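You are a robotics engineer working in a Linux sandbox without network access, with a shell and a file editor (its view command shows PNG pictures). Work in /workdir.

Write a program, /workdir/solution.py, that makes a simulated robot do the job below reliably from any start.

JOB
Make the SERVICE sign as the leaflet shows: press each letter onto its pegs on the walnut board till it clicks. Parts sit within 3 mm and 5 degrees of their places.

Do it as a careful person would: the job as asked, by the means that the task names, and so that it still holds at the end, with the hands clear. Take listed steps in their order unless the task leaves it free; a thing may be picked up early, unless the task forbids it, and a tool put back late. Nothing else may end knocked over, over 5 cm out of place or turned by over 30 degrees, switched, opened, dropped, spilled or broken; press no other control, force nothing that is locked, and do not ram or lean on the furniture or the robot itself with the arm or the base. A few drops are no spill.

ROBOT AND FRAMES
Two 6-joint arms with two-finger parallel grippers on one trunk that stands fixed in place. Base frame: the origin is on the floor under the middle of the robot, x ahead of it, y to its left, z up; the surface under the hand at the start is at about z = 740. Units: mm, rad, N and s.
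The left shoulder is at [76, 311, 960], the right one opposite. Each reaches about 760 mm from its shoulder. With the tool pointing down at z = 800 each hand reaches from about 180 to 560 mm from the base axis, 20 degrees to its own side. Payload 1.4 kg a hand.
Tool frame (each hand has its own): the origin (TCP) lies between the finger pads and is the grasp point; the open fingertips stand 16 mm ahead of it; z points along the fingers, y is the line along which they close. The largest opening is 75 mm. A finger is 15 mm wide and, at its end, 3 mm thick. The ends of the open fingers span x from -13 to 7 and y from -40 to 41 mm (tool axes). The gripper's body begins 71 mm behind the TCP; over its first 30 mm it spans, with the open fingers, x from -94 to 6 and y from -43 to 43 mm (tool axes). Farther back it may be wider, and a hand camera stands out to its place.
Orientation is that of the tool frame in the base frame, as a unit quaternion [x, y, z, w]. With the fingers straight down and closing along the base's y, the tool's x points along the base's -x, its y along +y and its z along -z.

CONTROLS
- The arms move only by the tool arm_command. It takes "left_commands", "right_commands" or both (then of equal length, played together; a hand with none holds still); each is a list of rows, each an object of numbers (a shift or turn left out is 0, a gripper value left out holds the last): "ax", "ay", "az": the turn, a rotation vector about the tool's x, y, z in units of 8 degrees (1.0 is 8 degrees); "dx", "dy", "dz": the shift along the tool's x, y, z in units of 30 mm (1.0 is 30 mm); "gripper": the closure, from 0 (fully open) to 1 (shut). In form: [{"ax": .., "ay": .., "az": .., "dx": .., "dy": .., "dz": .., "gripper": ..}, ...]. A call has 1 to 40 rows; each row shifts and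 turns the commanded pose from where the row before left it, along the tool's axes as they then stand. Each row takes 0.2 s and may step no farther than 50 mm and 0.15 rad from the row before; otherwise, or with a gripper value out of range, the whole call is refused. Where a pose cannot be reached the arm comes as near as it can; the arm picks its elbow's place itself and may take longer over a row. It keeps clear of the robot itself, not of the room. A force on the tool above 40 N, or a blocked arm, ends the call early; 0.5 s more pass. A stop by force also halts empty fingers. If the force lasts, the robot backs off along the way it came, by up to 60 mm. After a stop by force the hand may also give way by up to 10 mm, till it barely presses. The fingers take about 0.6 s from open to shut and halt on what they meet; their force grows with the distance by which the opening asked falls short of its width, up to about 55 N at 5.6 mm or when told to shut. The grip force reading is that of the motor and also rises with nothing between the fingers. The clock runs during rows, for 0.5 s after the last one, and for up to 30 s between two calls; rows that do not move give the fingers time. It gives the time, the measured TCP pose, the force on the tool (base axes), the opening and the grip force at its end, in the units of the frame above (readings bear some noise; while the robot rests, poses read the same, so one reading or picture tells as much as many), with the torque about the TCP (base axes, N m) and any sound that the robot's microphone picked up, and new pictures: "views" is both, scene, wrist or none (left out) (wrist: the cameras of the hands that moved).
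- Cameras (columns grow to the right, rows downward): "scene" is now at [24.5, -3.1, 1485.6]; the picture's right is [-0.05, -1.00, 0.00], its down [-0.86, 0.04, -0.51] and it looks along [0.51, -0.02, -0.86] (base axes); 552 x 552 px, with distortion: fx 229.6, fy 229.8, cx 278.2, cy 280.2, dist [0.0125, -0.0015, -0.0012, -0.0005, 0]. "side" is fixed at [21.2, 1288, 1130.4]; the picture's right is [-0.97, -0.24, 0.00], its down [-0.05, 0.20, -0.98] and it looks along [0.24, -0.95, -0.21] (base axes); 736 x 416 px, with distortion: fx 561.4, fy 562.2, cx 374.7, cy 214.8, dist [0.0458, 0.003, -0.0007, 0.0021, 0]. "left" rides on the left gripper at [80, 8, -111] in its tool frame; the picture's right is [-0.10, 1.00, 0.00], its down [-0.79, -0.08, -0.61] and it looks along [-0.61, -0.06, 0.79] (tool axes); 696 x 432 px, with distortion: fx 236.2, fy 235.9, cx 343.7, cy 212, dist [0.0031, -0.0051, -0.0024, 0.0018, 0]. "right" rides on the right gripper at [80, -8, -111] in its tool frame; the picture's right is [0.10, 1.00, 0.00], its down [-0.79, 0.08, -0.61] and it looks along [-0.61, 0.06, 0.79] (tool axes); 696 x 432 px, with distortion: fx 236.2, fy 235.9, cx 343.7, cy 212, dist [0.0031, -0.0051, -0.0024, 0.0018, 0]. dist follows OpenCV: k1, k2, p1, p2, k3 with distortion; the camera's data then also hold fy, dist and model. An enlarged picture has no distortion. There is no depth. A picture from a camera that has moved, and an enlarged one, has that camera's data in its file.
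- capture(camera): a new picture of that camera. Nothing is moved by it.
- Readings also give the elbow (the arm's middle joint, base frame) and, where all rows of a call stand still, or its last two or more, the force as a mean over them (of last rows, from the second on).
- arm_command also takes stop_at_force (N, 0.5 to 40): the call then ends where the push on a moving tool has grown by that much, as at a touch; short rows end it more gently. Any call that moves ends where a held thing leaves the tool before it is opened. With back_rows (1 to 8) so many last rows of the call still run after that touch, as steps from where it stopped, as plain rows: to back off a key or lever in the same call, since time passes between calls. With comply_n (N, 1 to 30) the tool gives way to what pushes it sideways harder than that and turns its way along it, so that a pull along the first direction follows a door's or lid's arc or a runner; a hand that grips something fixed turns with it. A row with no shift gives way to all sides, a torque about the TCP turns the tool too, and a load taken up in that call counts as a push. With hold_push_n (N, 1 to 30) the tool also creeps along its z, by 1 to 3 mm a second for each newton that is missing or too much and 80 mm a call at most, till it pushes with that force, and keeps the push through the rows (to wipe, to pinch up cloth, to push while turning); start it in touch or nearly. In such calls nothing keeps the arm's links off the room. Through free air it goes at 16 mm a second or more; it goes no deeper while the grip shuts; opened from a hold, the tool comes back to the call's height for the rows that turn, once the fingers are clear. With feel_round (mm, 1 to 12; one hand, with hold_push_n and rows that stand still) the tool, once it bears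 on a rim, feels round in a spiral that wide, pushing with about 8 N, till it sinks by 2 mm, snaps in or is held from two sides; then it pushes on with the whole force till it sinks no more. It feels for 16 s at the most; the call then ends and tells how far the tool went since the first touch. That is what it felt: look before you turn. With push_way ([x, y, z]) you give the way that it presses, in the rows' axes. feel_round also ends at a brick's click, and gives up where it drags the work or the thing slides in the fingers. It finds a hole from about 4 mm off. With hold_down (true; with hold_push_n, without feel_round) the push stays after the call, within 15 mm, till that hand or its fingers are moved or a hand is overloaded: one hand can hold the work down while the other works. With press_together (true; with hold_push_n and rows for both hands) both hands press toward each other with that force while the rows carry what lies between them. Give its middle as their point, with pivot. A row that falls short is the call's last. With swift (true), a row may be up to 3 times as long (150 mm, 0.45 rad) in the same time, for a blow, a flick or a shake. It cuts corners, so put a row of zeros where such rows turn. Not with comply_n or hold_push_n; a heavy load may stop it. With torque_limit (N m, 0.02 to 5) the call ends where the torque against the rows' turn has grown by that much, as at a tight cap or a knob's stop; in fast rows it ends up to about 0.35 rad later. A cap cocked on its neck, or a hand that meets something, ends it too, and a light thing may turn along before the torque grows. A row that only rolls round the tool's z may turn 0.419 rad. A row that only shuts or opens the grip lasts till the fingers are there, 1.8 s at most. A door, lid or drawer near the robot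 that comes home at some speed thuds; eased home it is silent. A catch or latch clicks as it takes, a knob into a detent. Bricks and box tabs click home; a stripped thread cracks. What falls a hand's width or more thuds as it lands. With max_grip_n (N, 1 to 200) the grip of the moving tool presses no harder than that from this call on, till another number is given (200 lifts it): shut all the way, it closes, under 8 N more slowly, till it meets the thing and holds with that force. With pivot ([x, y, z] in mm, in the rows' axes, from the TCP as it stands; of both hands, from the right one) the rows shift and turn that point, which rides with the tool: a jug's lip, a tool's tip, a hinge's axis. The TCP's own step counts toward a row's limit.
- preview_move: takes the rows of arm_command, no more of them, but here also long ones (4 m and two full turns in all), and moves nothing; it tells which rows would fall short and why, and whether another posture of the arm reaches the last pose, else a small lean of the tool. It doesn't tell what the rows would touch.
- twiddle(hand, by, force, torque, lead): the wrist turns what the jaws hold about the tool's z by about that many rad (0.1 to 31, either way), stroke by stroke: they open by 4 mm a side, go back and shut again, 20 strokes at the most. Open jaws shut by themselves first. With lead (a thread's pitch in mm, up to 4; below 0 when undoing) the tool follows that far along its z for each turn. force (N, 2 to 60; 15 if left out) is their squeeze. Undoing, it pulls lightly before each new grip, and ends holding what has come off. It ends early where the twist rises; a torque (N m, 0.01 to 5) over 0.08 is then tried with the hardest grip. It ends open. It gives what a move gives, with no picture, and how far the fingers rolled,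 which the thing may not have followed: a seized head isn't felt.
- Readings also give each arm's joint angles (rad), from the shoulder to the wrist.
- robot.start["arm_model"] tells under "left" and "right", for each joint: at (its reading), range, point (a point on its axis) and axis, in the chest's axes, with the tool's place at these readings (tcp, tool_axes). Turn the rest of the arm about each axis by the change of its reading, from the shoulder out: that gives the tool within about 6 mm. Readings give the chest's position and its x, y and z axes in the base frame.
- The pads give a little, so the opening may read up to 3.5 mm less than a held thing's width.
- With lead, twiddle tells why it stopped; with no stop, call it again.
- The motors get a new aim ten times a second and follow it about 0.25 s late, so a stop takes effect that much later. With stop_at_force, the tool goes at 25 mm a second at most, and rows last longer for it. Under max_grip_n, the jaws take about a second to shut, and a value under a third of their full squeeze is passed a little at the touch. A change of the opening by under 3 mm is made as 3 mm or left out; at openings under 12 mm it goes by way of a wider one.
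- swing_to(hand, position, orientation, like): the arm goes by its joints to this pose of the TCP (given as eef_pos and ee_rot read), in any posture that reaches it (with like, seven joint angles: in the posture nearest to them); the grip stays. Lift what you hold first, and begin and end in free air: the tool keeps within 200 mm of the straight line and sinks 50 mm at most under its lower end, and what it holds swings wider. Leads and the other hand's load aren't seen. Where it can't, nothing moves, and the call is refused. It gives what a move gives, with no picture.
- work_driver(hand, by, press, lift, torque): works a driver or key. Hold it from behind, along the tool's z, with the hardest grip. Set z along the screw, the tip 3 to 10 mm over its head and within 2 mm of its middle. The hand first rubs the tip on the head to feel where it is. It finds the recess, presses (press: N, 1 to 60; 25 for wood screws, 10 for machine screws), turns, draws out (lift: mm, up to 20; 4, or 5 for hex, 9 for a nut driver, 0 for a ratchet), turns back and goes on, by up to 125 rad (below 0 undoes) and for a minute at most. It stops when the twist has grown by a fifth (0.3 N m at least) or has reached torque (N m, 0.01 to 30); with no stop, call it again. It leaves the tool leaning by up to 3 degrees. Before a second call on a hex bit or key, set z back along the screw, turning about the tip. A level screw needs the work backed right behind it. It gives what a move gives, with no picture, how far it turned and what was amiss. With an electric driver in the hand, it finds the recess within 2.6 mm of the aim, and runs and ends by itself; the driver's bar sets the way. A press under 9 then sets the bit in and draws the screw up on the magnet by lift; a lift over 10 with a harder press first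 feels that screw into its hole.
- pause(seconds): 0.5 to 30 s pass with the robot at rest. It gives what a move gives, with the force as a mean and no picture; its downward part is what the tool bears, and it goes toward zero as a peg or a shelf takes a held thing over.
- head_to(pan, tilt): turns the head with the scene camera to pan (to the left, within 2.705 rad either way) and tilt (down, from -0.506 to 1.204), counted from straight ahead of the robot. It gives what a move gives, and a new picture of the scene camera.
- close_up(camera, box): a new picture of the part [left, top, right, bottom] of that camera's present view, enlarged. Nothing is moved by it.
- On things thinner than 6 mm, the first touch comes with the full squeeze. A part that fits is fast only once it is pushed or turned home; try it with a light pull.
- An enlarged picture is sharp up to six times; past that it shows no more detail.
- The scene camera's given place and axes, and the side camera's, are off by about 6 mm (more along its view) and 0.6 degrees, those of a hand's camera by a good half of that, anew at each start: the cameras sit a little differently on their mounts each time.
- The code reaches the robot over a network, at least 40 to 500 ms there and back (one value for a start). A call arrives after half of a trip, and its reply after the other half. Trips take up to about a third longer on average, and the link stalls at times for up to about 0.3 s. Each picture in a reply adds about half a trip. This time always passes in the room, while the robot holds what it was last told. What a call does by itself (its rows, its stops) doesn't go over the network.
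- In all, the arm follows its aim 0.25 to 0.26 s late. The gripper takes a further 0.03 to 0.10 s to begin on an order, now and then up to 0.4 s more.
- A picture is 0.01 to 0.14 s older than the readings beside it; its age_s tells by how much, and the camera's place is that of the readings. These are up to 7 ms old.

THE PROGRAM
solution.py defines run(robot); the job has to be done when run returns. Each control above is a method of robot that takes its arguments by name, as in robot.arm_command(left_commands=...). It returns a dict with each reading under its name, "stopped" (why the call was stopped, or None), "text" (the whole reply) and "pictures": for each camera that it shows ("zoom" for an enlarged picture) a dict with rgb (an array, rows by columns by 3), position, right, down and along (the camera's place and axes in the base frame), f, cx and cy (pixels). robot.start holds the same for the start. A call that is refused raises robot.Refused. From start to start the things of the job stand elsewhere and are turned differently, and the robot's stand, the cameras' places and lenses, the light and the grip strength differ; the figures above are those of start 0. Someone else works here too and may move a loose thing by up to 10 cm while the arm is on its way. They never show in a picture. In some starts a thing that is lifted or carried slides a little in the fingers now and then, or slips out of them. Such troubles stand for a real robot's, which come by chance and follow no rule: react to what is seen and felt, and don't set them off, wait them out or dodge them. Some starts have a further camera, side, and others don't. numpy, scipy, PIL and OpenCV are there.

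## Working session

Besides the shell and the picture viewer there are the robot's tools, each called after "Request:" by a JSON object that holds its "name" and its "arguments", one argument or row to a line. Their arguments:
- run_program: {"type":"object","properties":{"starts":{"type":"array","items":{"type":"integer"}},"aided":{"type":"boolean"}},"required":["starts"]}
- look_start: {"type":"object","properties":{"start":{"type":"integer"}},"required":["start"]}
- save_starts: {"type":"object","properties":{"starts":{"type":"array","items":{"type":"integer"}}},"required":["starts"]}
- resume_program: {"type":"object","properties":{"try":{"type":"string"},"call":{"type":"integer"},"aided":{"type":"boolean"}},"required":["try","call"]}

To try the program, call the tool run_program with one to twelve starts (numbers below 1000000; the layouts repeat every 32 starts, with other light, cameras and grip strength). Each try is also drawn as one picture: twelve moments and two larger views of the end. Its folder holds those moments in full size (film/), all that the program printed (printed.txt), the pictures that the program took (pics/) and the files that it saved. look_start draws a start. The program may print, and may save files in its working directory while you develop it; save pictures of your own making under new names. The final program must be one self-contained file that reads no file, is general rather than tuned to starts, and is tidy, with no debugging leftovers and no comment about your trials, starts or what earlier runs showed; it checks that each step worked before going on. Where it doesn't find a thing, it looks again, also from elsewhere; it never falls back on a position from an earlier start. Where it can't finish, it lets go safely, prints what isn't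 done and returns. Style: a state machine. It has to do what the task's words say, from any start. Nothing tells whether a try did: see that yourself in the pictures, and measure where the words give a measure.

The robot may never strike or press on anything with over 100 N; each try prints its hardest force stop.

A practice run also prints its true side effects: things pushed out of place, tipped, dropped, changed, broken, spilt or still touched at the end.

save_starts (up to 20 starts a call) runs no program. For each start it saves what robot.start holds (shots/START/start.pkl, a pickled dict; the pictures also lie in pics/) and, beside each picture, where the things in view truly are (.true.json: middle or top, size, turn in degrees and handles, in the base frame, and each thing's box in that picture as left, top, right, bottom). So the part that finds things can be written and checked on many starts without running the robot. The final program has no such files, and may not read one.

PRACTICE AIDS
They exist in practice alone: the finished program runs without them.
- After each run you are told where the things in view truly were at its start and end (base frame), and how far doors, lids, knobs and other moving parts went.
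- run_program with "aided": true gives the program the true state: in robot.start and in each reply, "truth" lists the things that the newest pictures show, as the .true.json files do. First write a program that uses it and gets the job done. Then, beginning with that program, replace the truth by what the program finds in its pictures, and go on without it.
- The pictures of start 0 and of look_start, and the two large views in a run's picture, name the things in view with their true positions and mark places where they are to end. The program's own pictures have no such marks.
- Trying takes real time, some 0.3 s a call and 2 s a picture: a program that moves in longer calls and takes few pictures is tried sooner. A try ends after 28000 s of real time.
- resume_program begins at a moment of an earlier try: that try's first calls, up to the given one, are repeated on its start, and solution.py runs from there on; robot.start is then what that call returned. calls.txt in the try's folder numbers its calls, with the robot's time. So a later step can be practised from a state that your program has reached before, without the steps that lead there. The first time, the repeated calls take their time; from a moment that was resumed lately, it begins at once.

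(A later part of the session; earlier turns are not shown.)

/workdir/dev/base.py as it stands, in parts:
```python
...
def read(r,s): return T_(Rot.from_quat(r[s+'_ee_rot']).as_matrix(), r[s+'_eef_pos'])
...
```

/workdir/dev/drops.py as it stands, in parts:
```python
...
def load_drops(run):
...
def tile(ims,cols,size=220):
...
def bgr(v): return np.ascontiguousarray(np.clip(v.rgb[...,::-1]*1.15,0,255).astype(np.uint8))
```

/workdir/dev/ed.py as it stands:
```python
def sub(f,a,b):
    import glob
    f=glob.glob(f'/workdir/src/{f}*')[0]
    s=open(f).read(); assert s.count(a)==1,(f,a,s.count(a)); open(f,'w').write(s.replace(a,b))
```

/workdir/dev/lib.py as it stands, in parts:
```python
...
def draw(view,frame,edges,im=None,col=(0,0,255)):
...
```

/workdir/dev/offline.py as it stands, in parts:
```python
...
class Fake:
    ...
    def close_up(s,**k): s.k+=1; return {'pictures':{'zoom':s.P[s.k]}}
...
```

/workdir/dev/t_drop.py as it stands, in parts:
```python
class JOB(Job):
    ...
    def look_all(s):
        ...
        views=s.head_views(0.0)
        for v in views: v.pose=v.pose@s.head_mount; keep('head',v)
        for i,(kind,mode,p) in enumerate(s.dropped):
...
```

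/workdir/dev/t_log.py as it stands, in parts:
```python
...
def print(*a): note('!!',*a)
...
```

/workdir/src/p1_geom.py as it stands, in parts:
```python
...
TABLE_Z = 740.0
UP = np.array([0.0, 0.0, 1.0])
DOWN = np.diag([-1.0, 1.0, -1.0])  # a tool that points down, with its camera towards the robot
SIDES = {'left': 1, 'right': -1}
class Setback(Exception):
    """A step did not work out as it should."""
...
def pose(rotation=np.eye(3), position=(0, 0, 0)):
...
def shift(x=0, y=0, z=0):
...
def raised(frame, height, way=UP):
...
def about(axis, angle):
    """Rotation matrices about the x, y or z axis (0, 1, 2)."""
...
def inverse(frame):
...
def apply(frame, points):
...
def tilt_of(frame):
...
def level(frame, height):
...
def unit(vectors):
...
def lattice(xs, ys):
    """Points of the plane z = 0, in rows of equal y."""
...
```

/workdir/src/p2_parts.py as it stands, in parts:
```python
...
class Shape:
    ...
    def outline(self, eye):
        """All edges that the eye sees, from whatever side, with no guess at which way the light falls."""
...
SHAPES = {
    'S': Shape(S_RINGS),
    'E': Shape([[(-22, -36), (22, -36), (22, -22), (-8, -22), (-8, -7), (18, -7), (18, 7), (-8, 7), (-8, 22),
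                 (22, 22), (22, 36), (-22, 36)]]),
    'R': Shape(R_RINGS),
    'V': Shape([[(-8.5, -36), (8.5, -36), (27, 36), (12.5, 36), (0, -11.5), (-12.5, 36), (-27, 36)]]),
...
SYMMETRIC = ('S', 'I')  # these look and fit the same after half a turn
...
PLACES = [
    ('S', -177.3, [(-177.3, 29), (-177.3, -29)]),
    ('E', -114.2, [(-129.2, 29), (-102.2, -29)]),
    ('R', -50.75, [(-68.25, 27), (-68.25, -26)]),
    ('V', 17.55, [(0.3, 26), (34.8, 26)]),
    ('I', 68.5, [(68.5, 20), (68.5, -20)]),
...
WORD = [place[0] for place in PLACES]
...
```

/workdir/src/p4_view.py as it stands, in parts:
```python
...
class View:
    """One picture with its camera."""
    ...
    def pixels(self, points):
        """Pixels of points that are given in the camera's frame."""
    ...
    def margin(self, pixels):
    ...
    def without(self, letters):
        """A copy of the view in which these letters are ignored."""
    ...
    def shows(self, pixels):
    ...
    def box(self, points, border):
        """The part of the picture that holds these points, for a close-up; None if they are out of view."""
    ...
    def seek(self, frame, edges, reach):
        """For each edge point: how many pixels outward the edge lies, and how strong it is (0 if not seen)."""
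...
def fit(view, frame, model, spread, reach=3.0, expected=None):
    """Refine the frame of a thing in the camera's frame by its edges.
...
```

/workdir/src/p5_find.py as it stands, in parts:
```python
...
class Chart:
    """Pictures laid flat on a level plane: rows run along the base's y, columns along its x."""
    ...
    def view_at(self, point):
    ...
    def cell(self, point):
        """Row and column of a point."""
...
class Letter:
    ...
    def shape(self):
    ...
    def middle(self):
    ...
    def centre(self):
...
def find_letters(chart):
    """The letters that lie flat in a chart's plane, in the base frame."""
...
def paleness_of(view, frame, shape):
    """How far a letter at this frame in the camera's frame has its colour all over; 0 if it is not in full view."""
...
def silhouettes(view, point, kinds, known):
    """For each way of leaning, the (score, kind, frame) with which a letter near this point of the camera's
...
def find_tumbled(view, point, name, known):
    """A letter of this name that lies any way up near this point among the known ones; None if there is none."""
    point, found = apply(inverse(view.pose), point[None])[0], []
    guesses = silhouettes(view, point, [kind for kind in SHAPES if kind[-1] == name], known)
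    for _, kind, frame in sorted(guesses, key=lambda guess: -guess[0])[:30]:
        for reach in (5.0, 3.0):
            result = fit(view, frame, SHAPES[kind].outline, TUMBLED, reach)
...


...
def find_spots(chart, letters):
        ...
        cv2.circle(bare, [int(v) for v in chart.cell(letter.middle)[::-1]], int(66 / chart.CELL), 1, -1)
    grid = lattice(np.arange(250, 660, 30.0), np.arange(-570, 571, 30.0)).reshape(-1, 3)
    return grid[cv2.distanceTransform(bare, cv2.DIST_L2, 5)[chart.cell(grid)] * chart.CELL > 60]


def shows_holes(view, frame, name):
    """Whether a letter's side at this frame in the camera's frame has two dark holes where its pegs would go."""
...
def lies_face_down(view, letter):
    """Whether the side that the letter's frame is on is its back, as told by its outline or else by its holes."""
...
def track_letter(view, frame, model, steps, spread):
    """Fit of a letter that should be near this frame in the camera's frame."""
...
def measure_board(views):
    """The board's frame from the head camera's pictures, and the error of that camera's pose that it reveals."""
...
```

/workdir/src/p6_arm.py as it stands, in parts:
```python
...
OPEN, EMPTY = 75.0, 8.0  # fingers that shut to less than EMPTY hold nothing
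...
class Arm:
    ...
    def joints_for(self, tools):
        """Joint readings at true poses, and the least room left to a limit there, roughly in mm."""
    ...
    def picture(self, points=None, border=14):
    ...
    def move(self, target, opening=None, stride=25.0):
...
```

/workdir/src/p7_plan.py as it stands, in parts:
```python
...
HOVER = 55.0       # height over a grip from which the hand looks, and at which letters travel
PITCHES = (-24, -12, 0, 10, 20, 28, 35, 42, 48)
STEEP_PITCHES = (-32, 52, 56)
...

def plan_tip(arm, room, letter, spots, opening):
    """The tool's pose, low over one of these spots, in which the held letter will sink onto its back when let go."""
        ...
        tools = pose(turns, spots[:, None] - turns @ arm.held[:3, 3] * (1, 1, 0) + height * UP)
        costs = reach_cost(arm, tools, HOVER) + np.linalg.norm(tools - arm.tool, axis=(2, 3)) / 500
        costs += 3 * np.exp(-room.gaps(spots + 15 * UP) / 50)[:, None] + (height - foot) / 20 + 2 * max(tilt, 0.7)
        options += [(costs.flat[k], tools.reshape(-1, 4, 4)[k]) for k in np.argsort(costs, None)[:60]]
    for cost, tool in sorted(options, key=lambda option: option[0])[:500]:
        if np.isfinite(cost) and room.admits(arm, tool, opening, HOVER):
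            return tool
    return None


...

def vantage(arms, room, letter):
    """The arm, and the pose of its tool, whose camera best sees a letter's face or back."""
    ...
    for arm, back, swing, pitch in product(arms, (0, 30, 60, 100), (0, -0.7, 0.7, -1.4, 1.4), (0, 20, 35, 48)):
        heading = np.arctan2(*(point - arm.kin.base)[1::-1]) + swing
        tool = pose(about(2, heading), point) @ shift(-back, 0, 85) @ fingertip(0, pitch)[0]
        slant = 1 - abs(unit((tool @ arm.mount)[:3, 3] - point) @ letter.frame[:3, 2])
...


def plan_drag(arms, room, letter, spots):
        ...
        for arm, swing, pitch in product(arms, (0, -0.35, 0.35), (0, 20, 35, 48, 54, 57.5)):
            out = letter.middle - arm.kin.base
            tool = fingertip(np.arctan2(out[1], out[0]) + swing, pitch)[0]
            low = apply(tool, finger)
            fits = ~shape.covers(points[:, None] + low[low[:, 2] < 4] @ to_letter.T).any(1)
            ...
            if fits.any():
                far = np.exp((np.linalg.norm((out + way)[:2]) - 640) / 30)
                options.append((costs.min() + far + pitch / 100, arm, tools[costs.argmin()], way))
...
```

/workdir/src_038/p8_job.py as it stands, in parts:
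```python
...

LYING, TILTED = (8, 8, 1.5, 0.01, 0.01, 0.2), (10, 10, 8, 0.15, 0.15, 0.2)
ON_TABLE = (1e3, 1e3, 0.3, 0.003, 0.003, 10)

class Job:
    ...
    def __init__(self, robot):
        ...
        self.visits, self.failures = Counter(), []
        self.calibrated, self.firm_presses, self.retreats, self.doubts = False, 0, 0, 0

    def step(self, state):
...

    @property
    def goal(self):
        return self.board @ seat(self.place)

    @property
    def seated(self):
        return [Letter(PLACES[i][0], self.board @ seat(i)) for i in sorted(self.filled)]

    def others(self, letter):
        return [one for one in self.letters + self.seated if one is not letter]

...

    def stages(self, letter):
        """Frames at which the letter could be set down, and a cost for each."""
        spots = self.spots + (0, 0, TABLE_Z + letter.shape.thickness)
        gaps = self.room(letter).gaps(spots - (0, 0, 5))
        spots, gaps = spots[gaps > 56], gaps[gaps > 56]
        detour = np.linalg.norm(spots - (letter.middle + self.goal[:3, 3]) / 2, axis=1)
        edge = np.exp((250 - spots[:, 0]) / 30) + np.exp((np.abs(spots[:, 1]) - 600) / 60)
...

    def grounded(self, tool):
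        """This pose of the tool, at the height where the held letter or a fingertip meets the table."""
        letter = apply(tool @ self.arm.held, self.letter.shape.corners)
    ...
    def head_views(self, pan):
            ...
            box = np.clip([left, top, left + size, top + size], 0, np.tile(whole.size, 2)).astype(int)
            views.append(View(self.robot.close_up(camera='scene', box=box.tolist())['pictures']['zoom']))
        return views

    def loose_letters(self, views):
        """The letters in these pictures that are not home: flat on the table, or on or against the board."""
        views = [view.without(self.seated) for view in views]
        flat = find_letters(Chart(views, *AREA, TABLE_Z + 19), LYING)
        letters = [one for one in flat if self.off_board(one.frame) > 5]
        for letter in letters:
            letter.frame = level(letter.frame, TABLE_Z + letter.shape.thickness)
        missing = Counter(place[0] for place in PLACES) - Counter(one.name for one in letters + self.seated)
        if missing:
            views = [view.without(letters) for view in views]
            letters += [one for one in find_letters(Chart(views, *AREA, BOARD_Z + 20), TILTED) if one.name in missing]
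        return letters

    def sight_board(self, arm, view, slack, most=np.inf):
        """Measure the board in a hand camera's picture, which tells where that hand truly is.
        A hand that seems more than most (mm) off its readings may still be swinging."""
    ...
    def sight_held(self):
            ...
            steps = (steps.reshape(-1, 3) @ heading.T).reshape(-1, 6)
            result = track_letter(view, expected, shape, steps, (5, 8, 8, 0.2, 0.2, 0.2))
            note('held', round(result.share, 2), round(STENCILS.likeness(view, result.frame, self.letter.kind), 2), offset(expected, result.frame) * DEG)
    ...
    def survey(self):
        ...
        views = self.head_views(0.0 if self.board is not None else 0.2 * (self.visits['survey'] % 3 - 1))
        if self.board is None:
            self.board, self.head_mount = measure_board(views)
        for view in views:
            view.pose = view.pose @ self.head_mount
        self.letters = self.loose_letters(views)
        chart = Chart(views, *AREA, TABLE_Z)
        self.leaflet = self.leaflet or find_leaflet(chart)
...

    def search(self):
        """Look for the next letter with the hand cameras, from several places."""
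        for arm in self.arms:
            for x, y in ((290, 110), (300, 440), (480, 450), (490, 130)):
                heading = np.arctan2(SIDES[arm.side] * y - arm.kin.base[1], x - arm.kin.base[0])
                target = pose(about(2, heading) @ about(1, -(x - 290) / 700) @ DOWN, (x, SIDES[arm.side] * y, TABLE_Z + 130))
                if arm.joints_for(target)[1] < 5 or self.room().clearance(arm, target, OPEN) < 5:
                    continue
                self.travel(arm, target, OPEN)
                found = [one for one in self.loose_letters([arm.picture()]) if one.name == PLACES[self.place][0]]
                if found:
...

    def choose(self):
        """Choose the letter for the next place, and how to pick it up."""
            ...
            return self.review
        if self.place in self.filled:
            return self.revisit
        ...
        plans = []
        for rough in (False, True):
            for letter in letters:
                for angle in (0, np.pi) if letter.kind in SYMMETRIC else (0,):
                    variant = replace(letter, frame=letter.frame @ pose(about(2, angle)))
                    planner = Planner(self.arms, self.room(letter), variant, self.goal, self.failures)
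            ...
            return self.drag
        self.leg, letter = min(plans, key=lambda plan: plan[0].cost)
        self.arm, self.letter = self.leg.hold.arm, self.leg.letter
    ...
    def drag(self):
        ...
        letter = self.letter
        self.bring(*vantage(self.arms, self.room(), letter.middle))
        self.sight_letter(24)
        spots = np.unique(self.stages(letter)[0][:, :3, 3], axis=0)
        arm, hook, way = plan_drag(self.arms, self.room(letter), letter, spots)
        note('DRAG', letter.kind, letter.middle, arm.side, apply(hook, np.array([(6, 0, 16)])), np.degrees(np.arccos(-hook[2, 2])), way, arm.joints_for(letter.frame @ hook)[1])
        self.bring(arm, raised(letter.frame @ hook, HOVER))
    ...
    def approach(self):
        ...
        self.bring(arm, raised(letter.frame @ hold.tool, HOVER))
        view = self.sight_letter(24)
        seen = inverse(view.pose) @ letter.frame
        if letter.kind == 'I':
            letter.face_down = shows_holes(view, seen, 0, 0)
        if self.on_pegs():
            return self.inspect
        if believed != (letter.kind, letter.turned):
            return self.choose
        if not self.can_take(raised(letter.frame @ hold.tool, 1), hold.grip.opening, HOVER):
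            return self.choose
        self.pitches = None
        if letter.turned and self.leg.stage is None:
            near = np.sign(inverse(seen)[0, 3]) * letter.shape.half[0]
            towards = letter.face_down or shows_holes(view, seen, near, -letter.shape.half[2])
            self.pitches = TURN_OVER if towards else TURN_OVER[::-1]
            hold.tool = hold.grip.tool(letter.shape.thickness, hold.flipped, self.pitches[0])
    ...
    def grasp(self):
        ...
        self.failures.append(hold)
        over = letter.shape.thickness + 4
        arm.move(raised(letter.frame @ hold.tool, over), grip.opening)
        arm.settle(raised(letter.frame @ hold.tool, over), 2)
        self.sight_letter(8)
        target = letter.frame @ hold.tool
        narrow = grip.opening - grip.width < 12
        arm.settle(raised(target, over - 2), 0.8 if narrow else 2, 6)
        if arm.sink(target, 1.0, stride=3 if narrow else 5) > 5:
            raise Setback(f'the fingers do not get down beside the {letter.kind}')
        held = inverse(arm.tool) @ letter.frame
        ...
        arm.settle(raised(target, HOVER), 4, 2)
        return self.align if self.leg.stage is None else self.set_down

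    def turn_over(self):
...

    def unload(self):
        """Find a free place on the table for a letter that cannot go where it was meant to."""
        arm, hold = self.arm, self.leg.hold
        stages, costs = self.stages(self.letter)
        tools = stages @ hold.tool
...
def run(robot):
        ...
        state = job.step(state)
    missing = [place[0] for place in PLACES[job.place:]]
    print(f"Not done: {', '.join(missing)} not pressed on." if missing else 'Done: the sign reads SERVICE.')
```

```bash
cd /workdir; cat > /tmp/e4.py <<'E'
exec(open('/workdir/dev/ed.py').read())
import re
for f in ('p5_find','p8_job'):
    s=open(f'/workdir/src/{f}.py').read(); s=re.sub(r'PLACES\[([a-z.]+)\]\[0\]',r'WORD[\1]',s); open(f'/workdir/src/{f}.py','w').write(s)
sub('p8','''LYING, TILTED = (8, 8, 1.5, 0.01, 0.01, 0.2), (10, 10, 8, 0.15, 0.15, 0.2)
''','')
sub('p8','''    missing = [place[0] for place in PLACES[job.place:]]
''','''    missing = WORD[job.place:]
''')
sub('p8','''        self.calibrated, self.firm_presses, self.retreats, self.doubts = False, 0, 0, 0
''','''        self.calibrated = self.searched = False
        self.firm_presses = self.retreats = self.doubts = 0
''')
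sub('p8','''    def others(self, letter):
''','''    @property
    def lacking(self):
        """The names of the sign's letters that have not been found."""
        return list(Counter(WORD) - Counter(one.name for one in self.others(None)))

    def others(self, letter):
''')
sub('p8','''    def stages(self, letter):
        """Frames at which the letter could be set down, and a cost for each."""
        spots = self.spots + (0, 0, TABLE_Z + letter.shape.thickness)
        gaps = self.room(letter).gaps(spots - (0, 0, 5))
        spots, gaps = spots[gaps > 56], gaps[gaps > 56]
''','''    def free_spots(self, letter):
        """Points of the table that have room for the letter, and how much."""
        gaps = self.room(letter).gaps(self.spots + 14 * UP)
        return self.spots[gaps > 56], gaps[gaps > 56]

    def stages(self, letter):
        """Frames at which the letter could be set down, and a cost for each."""
        spots, gaps = self.free_spots(letter)
        spots = spots + letter.shape.thickness * UP
''')
sub('p5','''    grid = lattice(np.arange(250, 660, 30.0), np.arange(-570, 571, 30.0)).reshape(-1, 3)
''','''    grid = lattice(np.arange(250, 660, 30.0), np.arange(-570, 571, 30.0)).reshape(-1, 3) + TABLE_Z * UP
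''')
sub('p8','''            views.append(View(self.robot.close_up(camera='scene', box=box.tolist())['pictures']['zoom']))
        return views
''','''            views.append(View(self.robot.close_up(camera='scene', box=box.tolist())['pictures']['zoom']))
        if self.board is None:
            self.board, self.head_mount = measure_board(views)
        for view in views:
            view.pose = view.pose @ self.head_mount
        return views

    def all_views(self):
        """The head camera's pictures of the table, and then each hand camera's from several places."""
        self.park(self.arms)
        yield self.head_views(0.0)
        for arm, (x, y) in product(self.arms, ((290, 110), (300, 440), (480, 450), (490, 130))):
            point = np.array([x, SIDES[arm.side] * y, TABLE_Z + 130])
            target = pose(about(2, bearing(arm, point)) @ about(1, (290 - x) / 700) @ DOWN, point)
            if arm.joints_for(target)[1] > 5 and self.room().clearance(arm, target, OPEN) > 5:
                self.bring(arm, target)
                yield [arm.picture()]
''')
sub('p7','''def vantage(''','''def bearing(arm, point):
    return np.arctan2(*(point - arm.kin.base)[1::-1])


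def vantage(''')
sub('p7','''        heading = np.arctan2(*(point - arm.kin.base)[1::-1]) + swing
        tool = pose(about(2, heading), point) @''','''        tool = pose(about(2, bearing(arm, point) + swing), point) @''')
sub('p7','''            out = letter.middle - arm.kin.base
            tool = fingertip(np.arctan2(out[1], out[0]) + swing, pitch)[0]
''','''            tool = fingertip(bearing(arm, letter.middle) + swing, pitch)[0]
''')
sub('p7','np.linalg.norm((out + way)[:2])','np.linalg.norm((letter.middle + way - arm.kin.base)[:2])')
sub('p7','''        costs = reach_cost(arm, tools, HOVER) + np.linalg.norm(tools - arm.tool, axis=(2, 3)) / 500
        costs += 3 * np.exp(-room.gaps(spots + 15 * UP) / 50)[:, None] + (height - foot) / 20 + 2 * max(tilt, 0.7)
''','''        costs = reach_cost(arm, tools, HOVER) + reach_cost(arm, tools @ shift(z=-WITHDRAW), HOVER)
        costs += np.linalg.norm(tools - arm.tool, axis=(2, 3)) / 500 + 4 * np.exp(-gaps / 50)[:, None]
        costs += (height - foot) / 20 + 2 * max(tilt, 0.7)
''')
sub('p7','def plan_tip(arm, room, letter, spots, opening):','def plan_tip(arm, room, letter, opening, spots, gaps):')
sub('p7','''            return tool
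    return None
''','''            return tool
    raise Setback(f'the {arm.side} hand cannot bring the face of the {letter.name} up')
''')
sub('p7','''PITCHES = (-24,''','''WITHDRAW = 30.0    # how far the fingers draw back from a letter that they let sink over
PITCHES = (-24,''')
s=open('/workdir/src/p8_job.py').read()
a=s.index('    def loose_letters'); b=s.index('    def sight_board')
s=s[:a]+'''    def flat_letters(self, views):
        """The letters that lie flat on the table in these pictures, and spare ones that may be covered now."""
        chart = Chart([view.without(self.seated) for view in views], *AREA, TABLE_Z + 19)
        letters = [one for one in find_letters(chart) if self.off_board(one.frame) > 5]
        for letter in letters:
            letter.frame = level(letter.frame, TABLE_Z + letter.shape.thickness)
        return letters + [one for one in self.letters if one.name not in WORD + [new.name for new in letters]]

    def guesses(self, views):
        """Lacking letters that these pictures seem to show, each with the letter that it was taken for, if any."""
        chart = Chart(views, *AREA, TABLE_Z + 25)
        blobs = Chart([view.without(self.others(None)) for view in views], *AREA, TABLE_Z + 25).blobs()
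        blobs = blobs[(self.room().gaps(blobs + 30 * UP) > 0) & (blobs[:, 0] < 780)][:5]
        note('blobs', blobs[:, :2].tolist())
        for point, mistaken in [(blob, None) for blob in blobs] + [(one.centre, one) for one in self.letters]:
            for name in self.lacking:
                if chart.seen[chart.cell(point)] and not (mistaken and mistaken.name == name):
                    guess = find_tumbled(chart.view_at(point), point, name, self.others(mistaken))
                    if guess:
                        yield guess, mistaken

    def examine(self, guess, mistaken):
        """Look closely at a letter that may lie any way up. If it is there, it replaces the mistaken one."""
        note('GUESS', guess.kind, guess.centre, guess.frame[:3, 2], mistaken and mistaken.kind)
        self.bring(*vantage(self.arms, self.room(), guess))
        view = self.arm.picture(guess.centre + np.array(list(product((-55, 55), repeat=3))), 0)
        letter = find_tumbled(view, guess.centre, guess.name, self.others(mistaken))
        if letter:
            self.letter, self.letters = letter, [one for one in self.letters if one is not mistaken] + [letter]
            letter.face_down = lies_face_down(self.sight_letter(8), letter)
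            note('EXAMINED', letter.kind, letter.centre, letter.frame[:3, 2], letter.face_down)
        return letter is not None

'''+s[b:]
a=s.index('    def search'); b=s.index('    def choose')
s=s[:a]+'''    def search(self):
        """Look for the letters that the head camera has not found lying flat on the table."""
        self.searched = True
        for views in self.all_views():
            for guess, mistaken in self.guesses(views):
                if self.examine(guess, mistaken) and not self.lacking:
                    return self.choose
        return self.choose

'''+s[b:]
open('/workdir/src/p8_job.py','w').write(s)
sub('p8','''        if self.board is None:
            self.board, self.head_mount = measure_board(views)
        for view in views:
            view.pose = view.pose @ self.head_mount
        self.letters = self.loose_letters(views)
''','''        self.letters, self.searched = self.flat_letters(views), False
''')
sub('p8','''            result = track_letter(view, expected, shape, steps''','''            result = track_letter(view, expected, shape.edges, steps''')
s=open('/workdir/src/p8_job.py').read()
a=s.index("        if self.place in self.filled:"); b=s.index("        self.leg, letter = min(plans")
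s=s[:a]+'''        if self.lacking and not self.searched:
            return self.search
        if self.place in self.filled:
            return self.revisit
        letters = [one for one in self.letters if one.name == WORD[self.place]]
        letters = [one for one in letters if one.tilted or self.off_board(one.frame) < 30] or letters
        if not letters:
            return self.survey if self.visits['search'] < 3 else self.finish
        for method in ('pinch', 'plain', 'rough'):
            plans = [(leg, letter) for letter in letters for leg in self.legs(letter, method) if leg]
            if any(leg.cost < 5 for leg, _ in plans):
                break
        if not plans:
            self.letter = letters[self.visits['drag'] % len(letters)]
            return self.drag if self.visits['drag'] < 6 else self.finish
'''+s[b:]
open('/workdir/src/p8_job.py','w').write(s)
sub('p8','''        for method in ('pinch', 'plain', 'rough'):
            plans = [(leg, letter) for letter in letters for leg in self.legs(letter, method) if leg]
            if any(leg.cost < 5 for leg, _ in plans):
''','''        for rough in (False, True):
            plans = [(leg, letter) for letter in letters for leg in self.legs(letter, rough) if leg]
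            if any(leg.cost < 5 for leg, _ in plans):
''')
sub('p8','''    def grounded(self, tool):
''','''    def legs(self, letter, rough):
        """Ways to begin with the letter, None for those that lead nowhere; rough grips are a last resort."""
        room = self.room(letter)
        pinch = tilt_of(letter.frame) > 0.9 and plan_pinch(self.arms, room, letter, self.failures)
        if pinch:
            yield pinch
            return
        for angle in (0, np.pi) if letter.kind in SYMMETRIC else (0,):
            variant = replace(letter, frame=letter.frame @ pose(about(2, angle)))
            planner = Planner(self.arms, room, variant, self.goal, self.failures)
            if rough:
                planner.add_rough_holds()
            yield planner.first_leg(*self.stages(letter))

    def grounded(self, tool):
''')
sub('p8','''        self.bring(*vantage(self.arms, self.room(), letter.middle))
        self.sight_letter(24)
        spots = np.unique(self.stages(letter)[0][:, :3, 3], axis=0)
        arm, hook, way = plan_drag(self.arms, self.room(letter), letter, spots)
''','''        self.bring(*vantage(self.arms, self.room(), letter))
        self.sight_letter(24)
        arm, hook, way = plan_drag(self.arms, self.room(letter), letter, self.free_spots(letter)[0])
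''')
sub('p8','''        view = self.sight_letter(24)
        seen = inverse(view.pose) @ letter.frame
        if letter.kind == 'I':
            letter.face_down = shows_holes(view, seen, 0, 0)
''','''        try:
            view = self.sight_letter(24)
        except Setback:
            if not self.examine(letter, letter):
                raise
            self.failures.append(hold)
            return self.choose
        if not letter.tilted:
            letter.face_down = lies_face_down(view, letter)
''')
sub('p8','''        if letter.turned and self.leg.stage is None:
            near = np.sign(inverse(seen)[0, 3]) * letter.shape.half[0]
            towards = letter.face_down or shows_holes(view, seen, near, -letter.shape.half[2])
''','''        if letter.turned and letter.name == 'I' and hold.grip.style == 'tight' and self.leg.stage is None:
            seen = inverse(view.pose) @ letter.box[0]
            near = seen @ pose(about(1, np.sign(inverse(seen)[0, 3]) * np.pi / 2)) @ shift(z=letter.shape.half[0])
            towards = letter.face_down or shows_holes(view, near, 'I')
''')
sub('p8','''        over = letter.shape.thickness + 4
        arm.move(raised(letter.frame @ hold.tool, over), grip.opening)
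        arm.settle(raised(letter.frame @ hold.tool, over), 2)
''','''        across = (letter.frame @ hold.tool)[:3, 1]
        over, way = letter.shape.thickness + 4 + 4 * letter.tilted, UP - across[2] * across
        arm.move(raised(letter.frame @ hold.tool, over, way), grip.opening)
        arm.settle(raised(letter.frame @ hold.tool, over, way), 2)
''')
sub('p8','''        arm.settle(raised(target, over - 2), 0.8 if narrow else 2, 6)
        if arm.sink(target, 1.0, stride=3 if narrow else 5) > 5:
''','''        arm.settle(raised(target, over - 2, way), 0.8 if narrow else 2, 6)
        if arm.sink(target, 1.0, stride=3 if narrow else 5, way=way) > 5:
''')
sub('p8','''        return self.align if self.leg.stage is None else self.set_down
''','''        if self.leg.stage is not None:
            return self.set_down
        return self.tip_over if letter.turned or grip.style == 'pinch' else self.align
''')
sub('p8','''    def unload(self):
        """Find a free place on the table for a letter that cannot go where it was meant to."""
        arm, hold = self.arm, self.leg.hold
''','''    def tip_over(self):
        """Hold the letter over a free place with its face as far up as it will go, and let it sink onto its back."""
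        arm, letter, opening = self.arm, self.letter, self.leg.hold.grip.opening
        target = plan_tip(arm, self.room(letter), letter, opening, *self.free_spots(letter))
        note('TIP', target[:3, 3], target[:3, 2], 'face', (target @ arm.held)[:3, 2], 'foot', apply(target @ arm.held, letter.shape.solid)[:, 2].min(), np.degrees(arm.joints_for(target)[0]))
        self.travel(arm, raised(target, 35))
        arm.move(raised(target, 10))
        arm.sink(target, 1.0, 2)
        arm.held = None
        arm.grip(opening)
        arm.move(arm.tool @ shift(z=-WITHDRAW), stride=8)
        arm.move(raised(arm.tool, HOVER))
        return self.survey

    def unload(self):
        """Find a free place on the table for a letter that cannot go where it was meant to."""
        arm, hold = self.arm, self.leg.hold
        if hold.grip.style == 'pinch':
            return self.tip_over
''')
E
python3 /tmp/e4.py; grep -n "loose_letters\|TILTED\|s.spots\|shows_holes" src/*.py dev/t_*.py dev/offline.py | cut -c1-160; dev/build.sh dev/t_log.py
```

```text
src/p5_find.py:303:def shows_holes(view, frame, name):
src/p5_find.py:321:    return shows_holes(view, seen @ shift(z=-letter.shape.thickness * from_behind), letter.name) != from_behind
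src/p8_job.py:90:        edge = np.exp((250 - spots[:, 0]) / 30) + np.exp((np.abs(spots[:, 1]) - 600) / 60)
src/p8_job.py:393:            towards = letter.face_down or shows_holes(view, near, 'I')
dev/t_drop.py:27:                p=s.spots[rng.integers(len(s.spots))]+(0,0,TABLE_Z); tilt=rng.uniform(1.45,1.65) if mode=='stand' else rng.uniform(1.95,2.3)
2124 solution.py
```

```bash
cd /workdir; sed -i 's/len(s.spots))\]+(0,0,TABLE_Z)/len(s.spots))].copy()/' dev/t_drop.py; sed -i 's/for v in views: v.pose=v.pose@s.head_mount; keep/for v in views: keep/' dev/t_drop.py; cat > /tmp/a.py <<'E'
exec(open('dev/drops.py').read())
DEG=np.r_[1,1,1,57.3,57.3,57.3]
LOG=[]
def note(*a): LOG.append(a)
for r in (1,2,3,5,8):
    b,l,d,V=load_drops(f'031_start{r}')
    job=Job.__new__(Job); job.board,job.leaflet,job.letters,job.filled=b,l,[],set()
    views=[v for t,v in V if t=='head']
    job.letters=job.flat_letters(views)
    print(r,'flat',[(o.kind,o.middle[:2].round().tolist()) for o in job.letters],'lacking',job.lacking,'dropped',[(k,p[:2].round().tolist()) for k,m,p in d])
    t=time.time()
    for g,m in job.guesses(views):
        print('   ',g.kind,g.centre.round(),g.frame[:3,2],m and m.kind,LOG[-1][2],f'{time.time()-t:.0f}s')
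        job.letters=[o for o in job.letters if o is not m]+[g]
        i=[k for k,_,_ in d].index(g.name)
        for tag,v in V:
            if tag==('hand',i):
                h=find_tumbled(v,g.centre,g.name,job.others(g))
                if h:
                    sc=LOG[-1][2]; fd=lies_face_down(v,h); hl=LOG[-1][2] if LOG[-1][0]=='holes' else None
                    ang=np.degrees(np.arccos(unit(v.pose[:3,3]-h.centre)@h.frame[:3,2]))
                    print('        hand',h.kind,h.centre.round(),h.frame[:3,2],sc,'down',fd,hl,round(ang))
                else: print('        hand none')
    print('   blobs',[a[1] for a in LOG if a[0]=='blobs'][-1],'left',job.lacking,f'{time.time()-t:.0f}s')
E
python3 /tmp/a.py | sed 's/np.float64//g'
```

```text
1 flat [('C', [356.0, 604.0]), ('S', [304.0, 104.0]), ('lying I', [296.0, -117.0]), ('L', [571.0, 34.0]), ('lying I', [550.0, -141.0]), ('F', [423.0, -489.0]), ('E', [326.0, -207.0])] lacking ['E', 'R', 'V'] dropped [('S', [280.0, 60.0]), ('E', [432.0, 31.0]), ('R', [513.0, -120.0]), ('V', [513.0, -361.0]), ('C', [550.0, 390.0])]
    back of R [ 525. -363.  762.] [0.4  0.19 0.89] None [(0.56), (0.55)] 3s
        hand none
        hand none
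    V [ 530. -370.  746.] [ 0.42 -0.06  0.91] None [(0.73), (0.61), (0.61)] 8s
        hand V [ 507. -356.  762.] [-0.99  0.04  0.11] [(0.48), (0.48), (0.48)] down False [1.02 1.01] 87
        hand none
    E [434.  36. 769.] [-0.02  0.01  1.  ] None [(0.94), (0.94), (0.94)] 14s
        hand E [433.  36. 772.] [0. 0. 1.] [(0.93), (0.93), (0.93)] down False [1.   1.   0.99 1.  ] 25
        hand E [431.  34. 772.] [0.01 0.   1.  ] [(0.93), (0.93), (0.93)] down False [0.99 1.   1.   1.  ] 27
   blobs [[518.0, -354.0], [150.0, 640.0], [150.0, -620.0], [438.0, -412.0], [436.0, 50.0]] left [] 16s
2 flat [('lying I', [714.0, 223.0]), ('R', [527.0, -453.0]), ('L', [573.0, 179.0]), ('F', [416.0, -342.0]), ('E', [398.0, -429.0])] lacking ['S', 'E', 'V', 'C'] dropped [('S', [250.0, -150.0]), ('E', [363.0, 54.0]), ('R', [550.0, -420.0]), ('V', [280.0, -420.0]), ('C', [520.0, 390.0])]
    S [ 265. -434.  772.] [0.96 0.12 0.24] None [(0.55), (0.53), (0.53)] 12s
        hand S [ 277. -417.  769.] [-0.84 -0.48  0.26] [(0.6), (0.51), (0.49)] down False None 91
        hand none
    E [ 293. -430.  774.] [-0.59 -0.78  0.22] None [(0.55), (0.5), (0.48)] 15sTraceback (most recent call last):
  File "/tmp/a.py", line 18, in <module>
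    h=find_tumbled(v,g.centre,g.name,job.others(g))
  File "/workdir/src/p5_find.py", line 242, in find_tumbled
    for _, kind, frame in sorted(guesses, key=lambda guess: -guess[0])[:30]:
                          ~~~~~~^^^^^^^^^^^^^^^^^^^^^^^^^^^^^^^^^^^^^^
  File "/workdir/src/p5_find.py", line 221, in silhouettes
    pale = view.sample(cv2.GaussianBlur(view.paleness, (0, 0), cell / 3), pixels) * view.shows(pixels)
                       ~~~~~~~~~~~~~~~~^^^^^^^^^^^^^^^^^^^^^^^^^^^^^^^^^
cv2.error: OpenCV(4.12.0) /io/opencv/modules/imgproc/src/smooth.dispatch.cpp:293: error: (-215:Assertion failed) ksize.width > 0 && ksize.width % 2 == 1 && ksize.height > 0 && ksize.height % 2 == 1 in function 'createGaussianKernels'
```

```bash
cd /workdir; cat > /tmp/b.py <<'E'
exec(open('dev/drops.py').read())
DEG=np.r_[1,1,1,57.3,57.3,57.3]
b,l,d,V=load_drops(f'031_start1')
ims=[]
for tag,v in V:
    if tag==('hand',3):
        for p in ((517,-362,765),(530,-370,746),(517,-362,745),(517,-362,785),(540,-362,765)):
            point=apply(inverse(v.pose),np.array([p],float))[0]
            G=sorted(silhouettes(v,point,['V'],[]),key=lambda g:-g[0]); out=[]
            for sc,kind,f in G[:60]:
                f0=f
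                for reach in (5.,3.):
                    r=fit(v,f,SHAPES[kind].outline,TUMBLED,reach); f=r.frame
                out.append((round(r.share,2),int(sc),f,f0))
            k=int(np.argmax([o[0] for o in out])); print(p,k,out[k][:2],int(G[0][0]),[i for i,o in enumerate(out) if o[0]>0.75],sorted([o[0] for o in out])[::-1][:8])
            im=bgr(v); draw(v,out[k][2],SHAPES['V'].outline(inverse(out[k][2])[:3,3]),im); draw(v,G[0][2],SHAPES['V'].outline(inverse(G[0][2])[:3,3]),im,(255,0,0))
            ims.append(cv2.getRectSubPix(im,(330,330),tuple(v.pixels(point))))
cv2.imwrite('view/a.png',tile(ims,5,300))
E
python3 /tmp/b.py | sed 's/np.float64//g'
```

```text
(517, -362, 765) 0 ((0.94), 262) 262 [0, 1, 3, 4, 6, 7, 8, 10, 14, 15, 20, 21, 23, 27, 32, 35, 36, 40, 43, 48, 55, 56, 59] [(0.94), (0.94), (0.94), (0.94), (0.94), (0.94), (0.94), (0.94)]
(530, -370, 746) 0 ((0.94), 283) 283 [0, 2, 3, 4, 5, 6, 7, 8, 9, 11, 12, 13, 21, 33, 35, 38, 39, 41, 42, 47] [(0.94), (0.94), (0.94), (0.94), (0.94), (0.94), (0.94), (0.94)]
(517, -362, 745) 0 ((0.94), 292) 292 [0, 1, 2, 4, 6, 7, 9, 10, 14, 19, 22, 24, 25, 29, 36, 37, 43, 48, 51, 54, 56] [(0.94), (0.94), (0.94), (0.94), (0.94), (0.94), (0.94), (0.94)]
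(517, -362, 785) 0 ((0.94), 222) 222 [0, 1, 2, 3, 10, 11, 12, 14, 17, 18, 22, 24, 31, 33, 34, 35, 36, 40, 44, 48, 50, 55, 59] [(0.94), (0.94), (0.94), (0.94), (0.94), (0.94), (0.94), (0.94)]
(540, -362, 765) 0 ((0.94), 263) 263 [0, 1, 2, 3, 4, 5, 7, 8, 9, 11, 15, 16, 28, 29, 30, 32, 43, 48, 51, 52] [(0.94), (0.94), (0.94), (0.94), (0.94), (0.94), (0.94), (0.94)]
(517, -362, 765) 0 ((0.94), 289) 289 [0, 1, 3, 5, 7, 14, 16, 17, 21, 22, 23, 24, 26, 27, 28, 32, 38, 43, 44, 49] [(0.94), (0.94), (0.94), (0.94), (0.94), (0.94), (0.94), (0.94)]
(530, -370, 746) 0 ((0.94), 316) 316 [0, 4, 5, 6, 7, 8, 13, 19, 22, 23, 25, 39, 41, 42, 43, 44, 46] [(0.94), (0.94), (0.94), (0.94), (0.94), (0.94), (0.94), (0.94)]
(517, -362, 745) 1 ((0.94), 316) 316 [1, 4, 5, 6, 8, 10, 12, 14, 15, 21, 23, 24, 29, 31, 39, 40, 46, 53] [(0.94), (0.94), (0.94), (0.94), (0.94), (0.94), (0.94), (0.94)]
(517, -362, 785) 0 ((0.94), 249) 249 [0, 4, 9, 10, 12, 13, 15, 16, 17, 19, 22, 23, 24, 27, 31, 37, 41, 42, 43, 45, 49, 52] [(0.94), (0.94), (0.94), (0.94), (0.94), (0.94), (0.94), (0.94)]
(540, -362, 765) 0 ((0.94), 258) 258 [0, 1, 2, 5, 7, 8, 9, 11, 13, 18, 23, 26, 33, 35, 38, 42, 49, 50, 51, 54, 56] [(0.94), (0.94), (0.94), (0.94), (0.94), (0.94), (0.94), (0.94)]
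```

View /workdir/view/a.png

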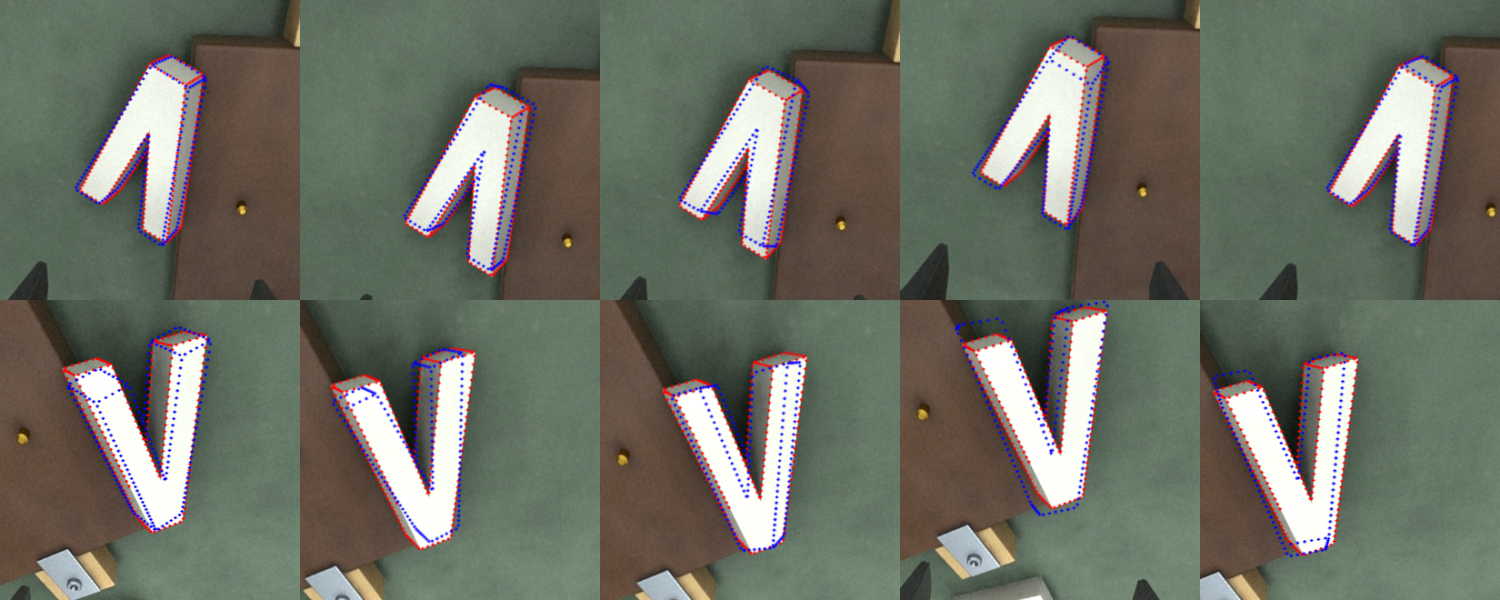

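```bash
cd /workdir; cat > /tmp/e5.py <<'E'
exec(open('/workdir/dev/ed.py').read())
sub('p5','''    point, found = apply(inverse(view.pose), point[None])[0], []
''','''    point, found = apply(inverse(view.pose), point[None])[0], []
    if view.margin(view.pixels(point)) < 0:
        return None
''')
sub('p5','[:30]:','[:20]:')
E
python3 /tmp/e5.py; cat > /tmp/b.py <<'E'
exec(open('dev/drops.py').read())
DEG=np.r_[1,1,1,57.3,57.3,57.3]
T={(1,1):(432,37,774),(1,2):(526,-131,763),(1,3):(517,-362,765),(2,1):(343,81,761),(2,3):(273,-430,772),(3,0):(409,232,762),(3,2):(344,395,749),(3,4):(583,-42,750),(5,1):(404,-46,761),(5,2):(254,-420,775),(5,3):(571,-171,761),(8,0):(370,-99,766),(8,1):(314,-245,779),(8,2):(558,-272,750)}
def strong(v,f,shape,thr):
    e=shape.outline(inverse(f)[:3,3]); e=e[v.shows(v.pixels(apply(f,e.points)))]
    scale=v.focal[0]/f[2,3]; grain=max(.35,.13*scale)
    _,_,found,st=v.seek(f,e,4*grain); return np.mean((st>thr)&(abs(found)<2*grain))
def best(v,p,name):
    point=apply(inverse(v.pose),np.array([p],float))[0]; out=[]
    for sc,kind,f in sorted(silhouettes(v,point,[k for k in SHAPES if k[-1]==name],[]),key=lambda g:-g[0])[:20]:
        for reach in (5.,3.):
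            r=fit(v,f,SHAPES[kind].outline,TUMBLED,reach); f=r.frame
        if paleness_of(v,f,SHAPES[kind])>0.8: out.append((r.share,strong(v,f,SHAPES[kind],0.04),paleness_of(v,f,SHAPES[kind]),np.linalg.norm((v.pose@f@shift(z=-9.5))[:3,3]-p)))
    return np.array(max(out)) if out else np.zeros(4)
for r in (1,2,3,5,8):
    b,l,d,V=load_drops(f'031_start{r}'); ch=Chart([v for t,v in V if t=='head'],*AREA,765)
    for i in range(len(d)):
        if (r,i) not in T: continue
        p=np.array(T[r,i],float); name=d[i][0]
        for tag,v in [('head',ch.view_at(p))]+[(t,v) for t,v in V if t==('hand',i)]:
            wrong=[n for n in 'SERVIC' if n!=name]; wrong=['I',wrong[(r+i)%4]]
            print(r,i,name,tag[0][:4].ljust(4),best(v,p,name),'|',*[(n,best(v,p,n)[:3].round(2).tolist()) for n in wrong],flush=True)
E
python3 /tmp/b.py | sed 's/np.float64//g'
```

```text
1 1 E h    [0.94 0.94 1.   5.12] | ('I', [0.76, 0.74, 1.0]) ('V', [0.45, 0.42, 0.99])
1 1 E hand [0.93 0.93 1.   1.81] | ('I', [0.68, 0.68, 1.0]) ('V', [0.42, 0.4, 0.89])
1 1 E hand [0.93 0.93 1.   3.73] | ('I', [0.81, 0.8, 1.0]) ('V', [0.45, 0.41, 0.91])
1 2 R h    [0.94 0.93 1.   2.9 ] | ('I', [0.91, 0.88, 1.0]) ('I', [0.91, 0.88, 1.0])
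1 2 R hand [0.92 0.89 1.   1.24] | ('I', [0.94, 0.94, 0.99]) ('I', [0.94, 0.94, 0.99])
1 2 R hand [0.96 0.94 1.   1.39] | ('I', [0.92, 0.88, 1.0]) ('I', [0.92, 0.88, 1.0])
1 3 V h    [0.98 0.98 1.   7.92] | ('I', [0.81, 0.81, 0.99]) ('S', [0.36, 0.36, 1.0])
1 3 V hand [0.94 0.93 1.   2.63] | ('I', [0.74, 0.71, 1.0]) ('S', [0.6, 0.59, 1.0])
1 3 V hand [0.94 0.92 1.   2.11] | ('I', [0.69, 0.7, 0.98]) ('S', [0.65, 0.6, 0.94])
2 1 E h    [0.93 0.93 0.97 3.76] | ('I', [0.73, 0.68, 0.96]) ('I', [0.73, 0.68, 0.96])
2 1 E hand [0.94 0.92 0.97 0.75] | ('I', [0.53, 0.46, 0.91]) ('I', [0.53, 0.46, 0.91])
2 1 E hand [0.85 0.8  1.   0.87] | ('I', [0.63, 0.6, 0.92]) ('I', [0.63, 0.6, 0.92])
2 3 V h    [0.91 0.91 0.99 2.16] | ('I', [0.7, 0.61, 0.98]) ('E', [0.65, 0.59, 0.97])
2 3 V hand [0.98 0.98 0.96 1.14] | ('I', [0.69, 0.68, 0.99]) ('E', [0.75, 0.75, 0.95])
2 3 V hand [0.99 0.99 1.   0.57] | ('I', [0.71, 0.7, 1.0]) ('E', [0.68, 0.66, 0.83])
3 0 S h    [0.94 0.94 0.99 4.18] | ('I', [0.33, 0.28, 0.82]) ('I', [0.33, 0.28, 0.82])
3 0 S hand [0.97 0.97 1.   2.07] | ('I', [0.25, 0.16, 0.87]) ('I', [0.25, 0.16, 0.87])
3 0 S hand [0.91 0.88 0.99 3.32] | ('I', [0.34, 0.28, 1.0]) ('I', [0.34, 0.28, 1.0])
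3 2 R h    [0.87 0.87 0.99 9.04] | ('I', [0.76, 0.75, 1.0]) ('E', [0.47, 0.43, 0.84])
3 2 R hand [0.92 0.91 0.99 1.49] | ('I', [0.28, 0.21, 0.93]) ('E', [0.43, 0.38, 0.83])
3 2 R hand [0.97 0.97 1.   1.34] | ('I', [0.4, 0.38, 0.98]) ('E', [0.47, 0.44, 0.82])
3 4 C h    [0.8  0.79 0.94 1.69] | ('I', [0.56, 0.54, 0.86]) ('V', [0.46, 0.44, 0.87])
3 4 C hand [0.78 0.78 0.92 2.07] | ('I', [0.56, 0.55, 1.0]) ('V', [0.4, 0.36, 0.95])
3 4 C hand [0.97 0.97 1.   2.97] | ('I', [0.43, 0.38, 0.98]) ('V', [0.38, 0.36, 0.81])
5 1 E h    [0.98 0.98 1.   3.75] | ('I', [0.79, 0.75, 1.0]) ('V', [0.0, 0.0, 0.0])
5 1 E hand [0.98 0.98 1.   2.07] | ('I', [0.73, 0.71, 1.0]) ('V', [0.0, 0.0, 0.0])
5 1 E hand [0.9  0.9  1.   2.31] | ('I', [0.38, 0.25, 0.88]) ('V', [0.39, 0.26, 0.82])
5 2 R h    [0.97 0.97 0.99 5.22] | ('I', [0.37, 0.34, 0.99]) ('I', [0.37, 0.34, 0.99])
5 2 R hand [0.95 0.95 1.   1.81] | ('I', [0.33, 0.29, 0.93]) ('I', [0.33, 0.29, 0.93])
5 2 R hand [0.98 0.98 0.99 0.97] | ('I', [0.53, 0.51, 0.95]) ('I', [0.53, 0.51, 0.95])
5 3 V h    [ 0.99  0.99  1.   13.65] | ('I', [0.81, 0.72, 1.0]) ('S', [0.41, 0.38, 0.99])
5 3 V hand [0.97 0.97 1.   7.3 ] | ('I', [0.75, 0.75, 1.0]) ('S', [0.46, 0.43, 0.97])
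5 3 V hand [0.97 0.97 1.   7.31] | ('I', [0.76, 0.77, 1.0]) ('S', [0.7, 0.66, 0.99])
8 0 S h    [0.97 0.97 0.99 1.77] | ('I', [0.3, 0.28, 0.83]) ('E', [0.31, 0.26, 0.86])
8 0 S hand [0.94 0.94 1.   2.77] | ('I', [0.28, 0.23, 0.86]) ('E', [0.21, 0.19, 0.87])
8 0 S hand [0.96 0.96 1.   2.58] | ('I', [0.29, 0.27, 0.96]) ('E', [0.21, 0.17, 0.87])
8 1 E h    [ 0.87  0.87  1.   11.79] | ('I', [0.56, 0.54, 0.99]) ('R', [0.65, 0.61, 0.97])
8 1 E hand [0.86 0.84 1.   2.37] | ('I', [0.25, 0.24, 0.99]) ('R', [0.49, 0.47, 0.93])
8 1 E hand [0.86 0.85 1.   2.33] | ('I', [0.26, 0.21, 0.99]) ('R', [0.45, 0.42, 0.97])
8 2 V h    [0.95 0.95 0.99 9.52] | ('I', [0.81, 0.81, 1.0]) ('R', [0.34, 0.32, 0.9])
8 2 V hand [0.99 0.99 1.   0.78] | ('I', [0.67, 0.67, 1.0]) ('R', [0.63, 0.64, 1.0])
8 2 V hand [0.94 0.94 1.   3.86] | ('I', [0.76, 0.76, 1.0]) ('R', [0.61, 0.57, 0.82])
```

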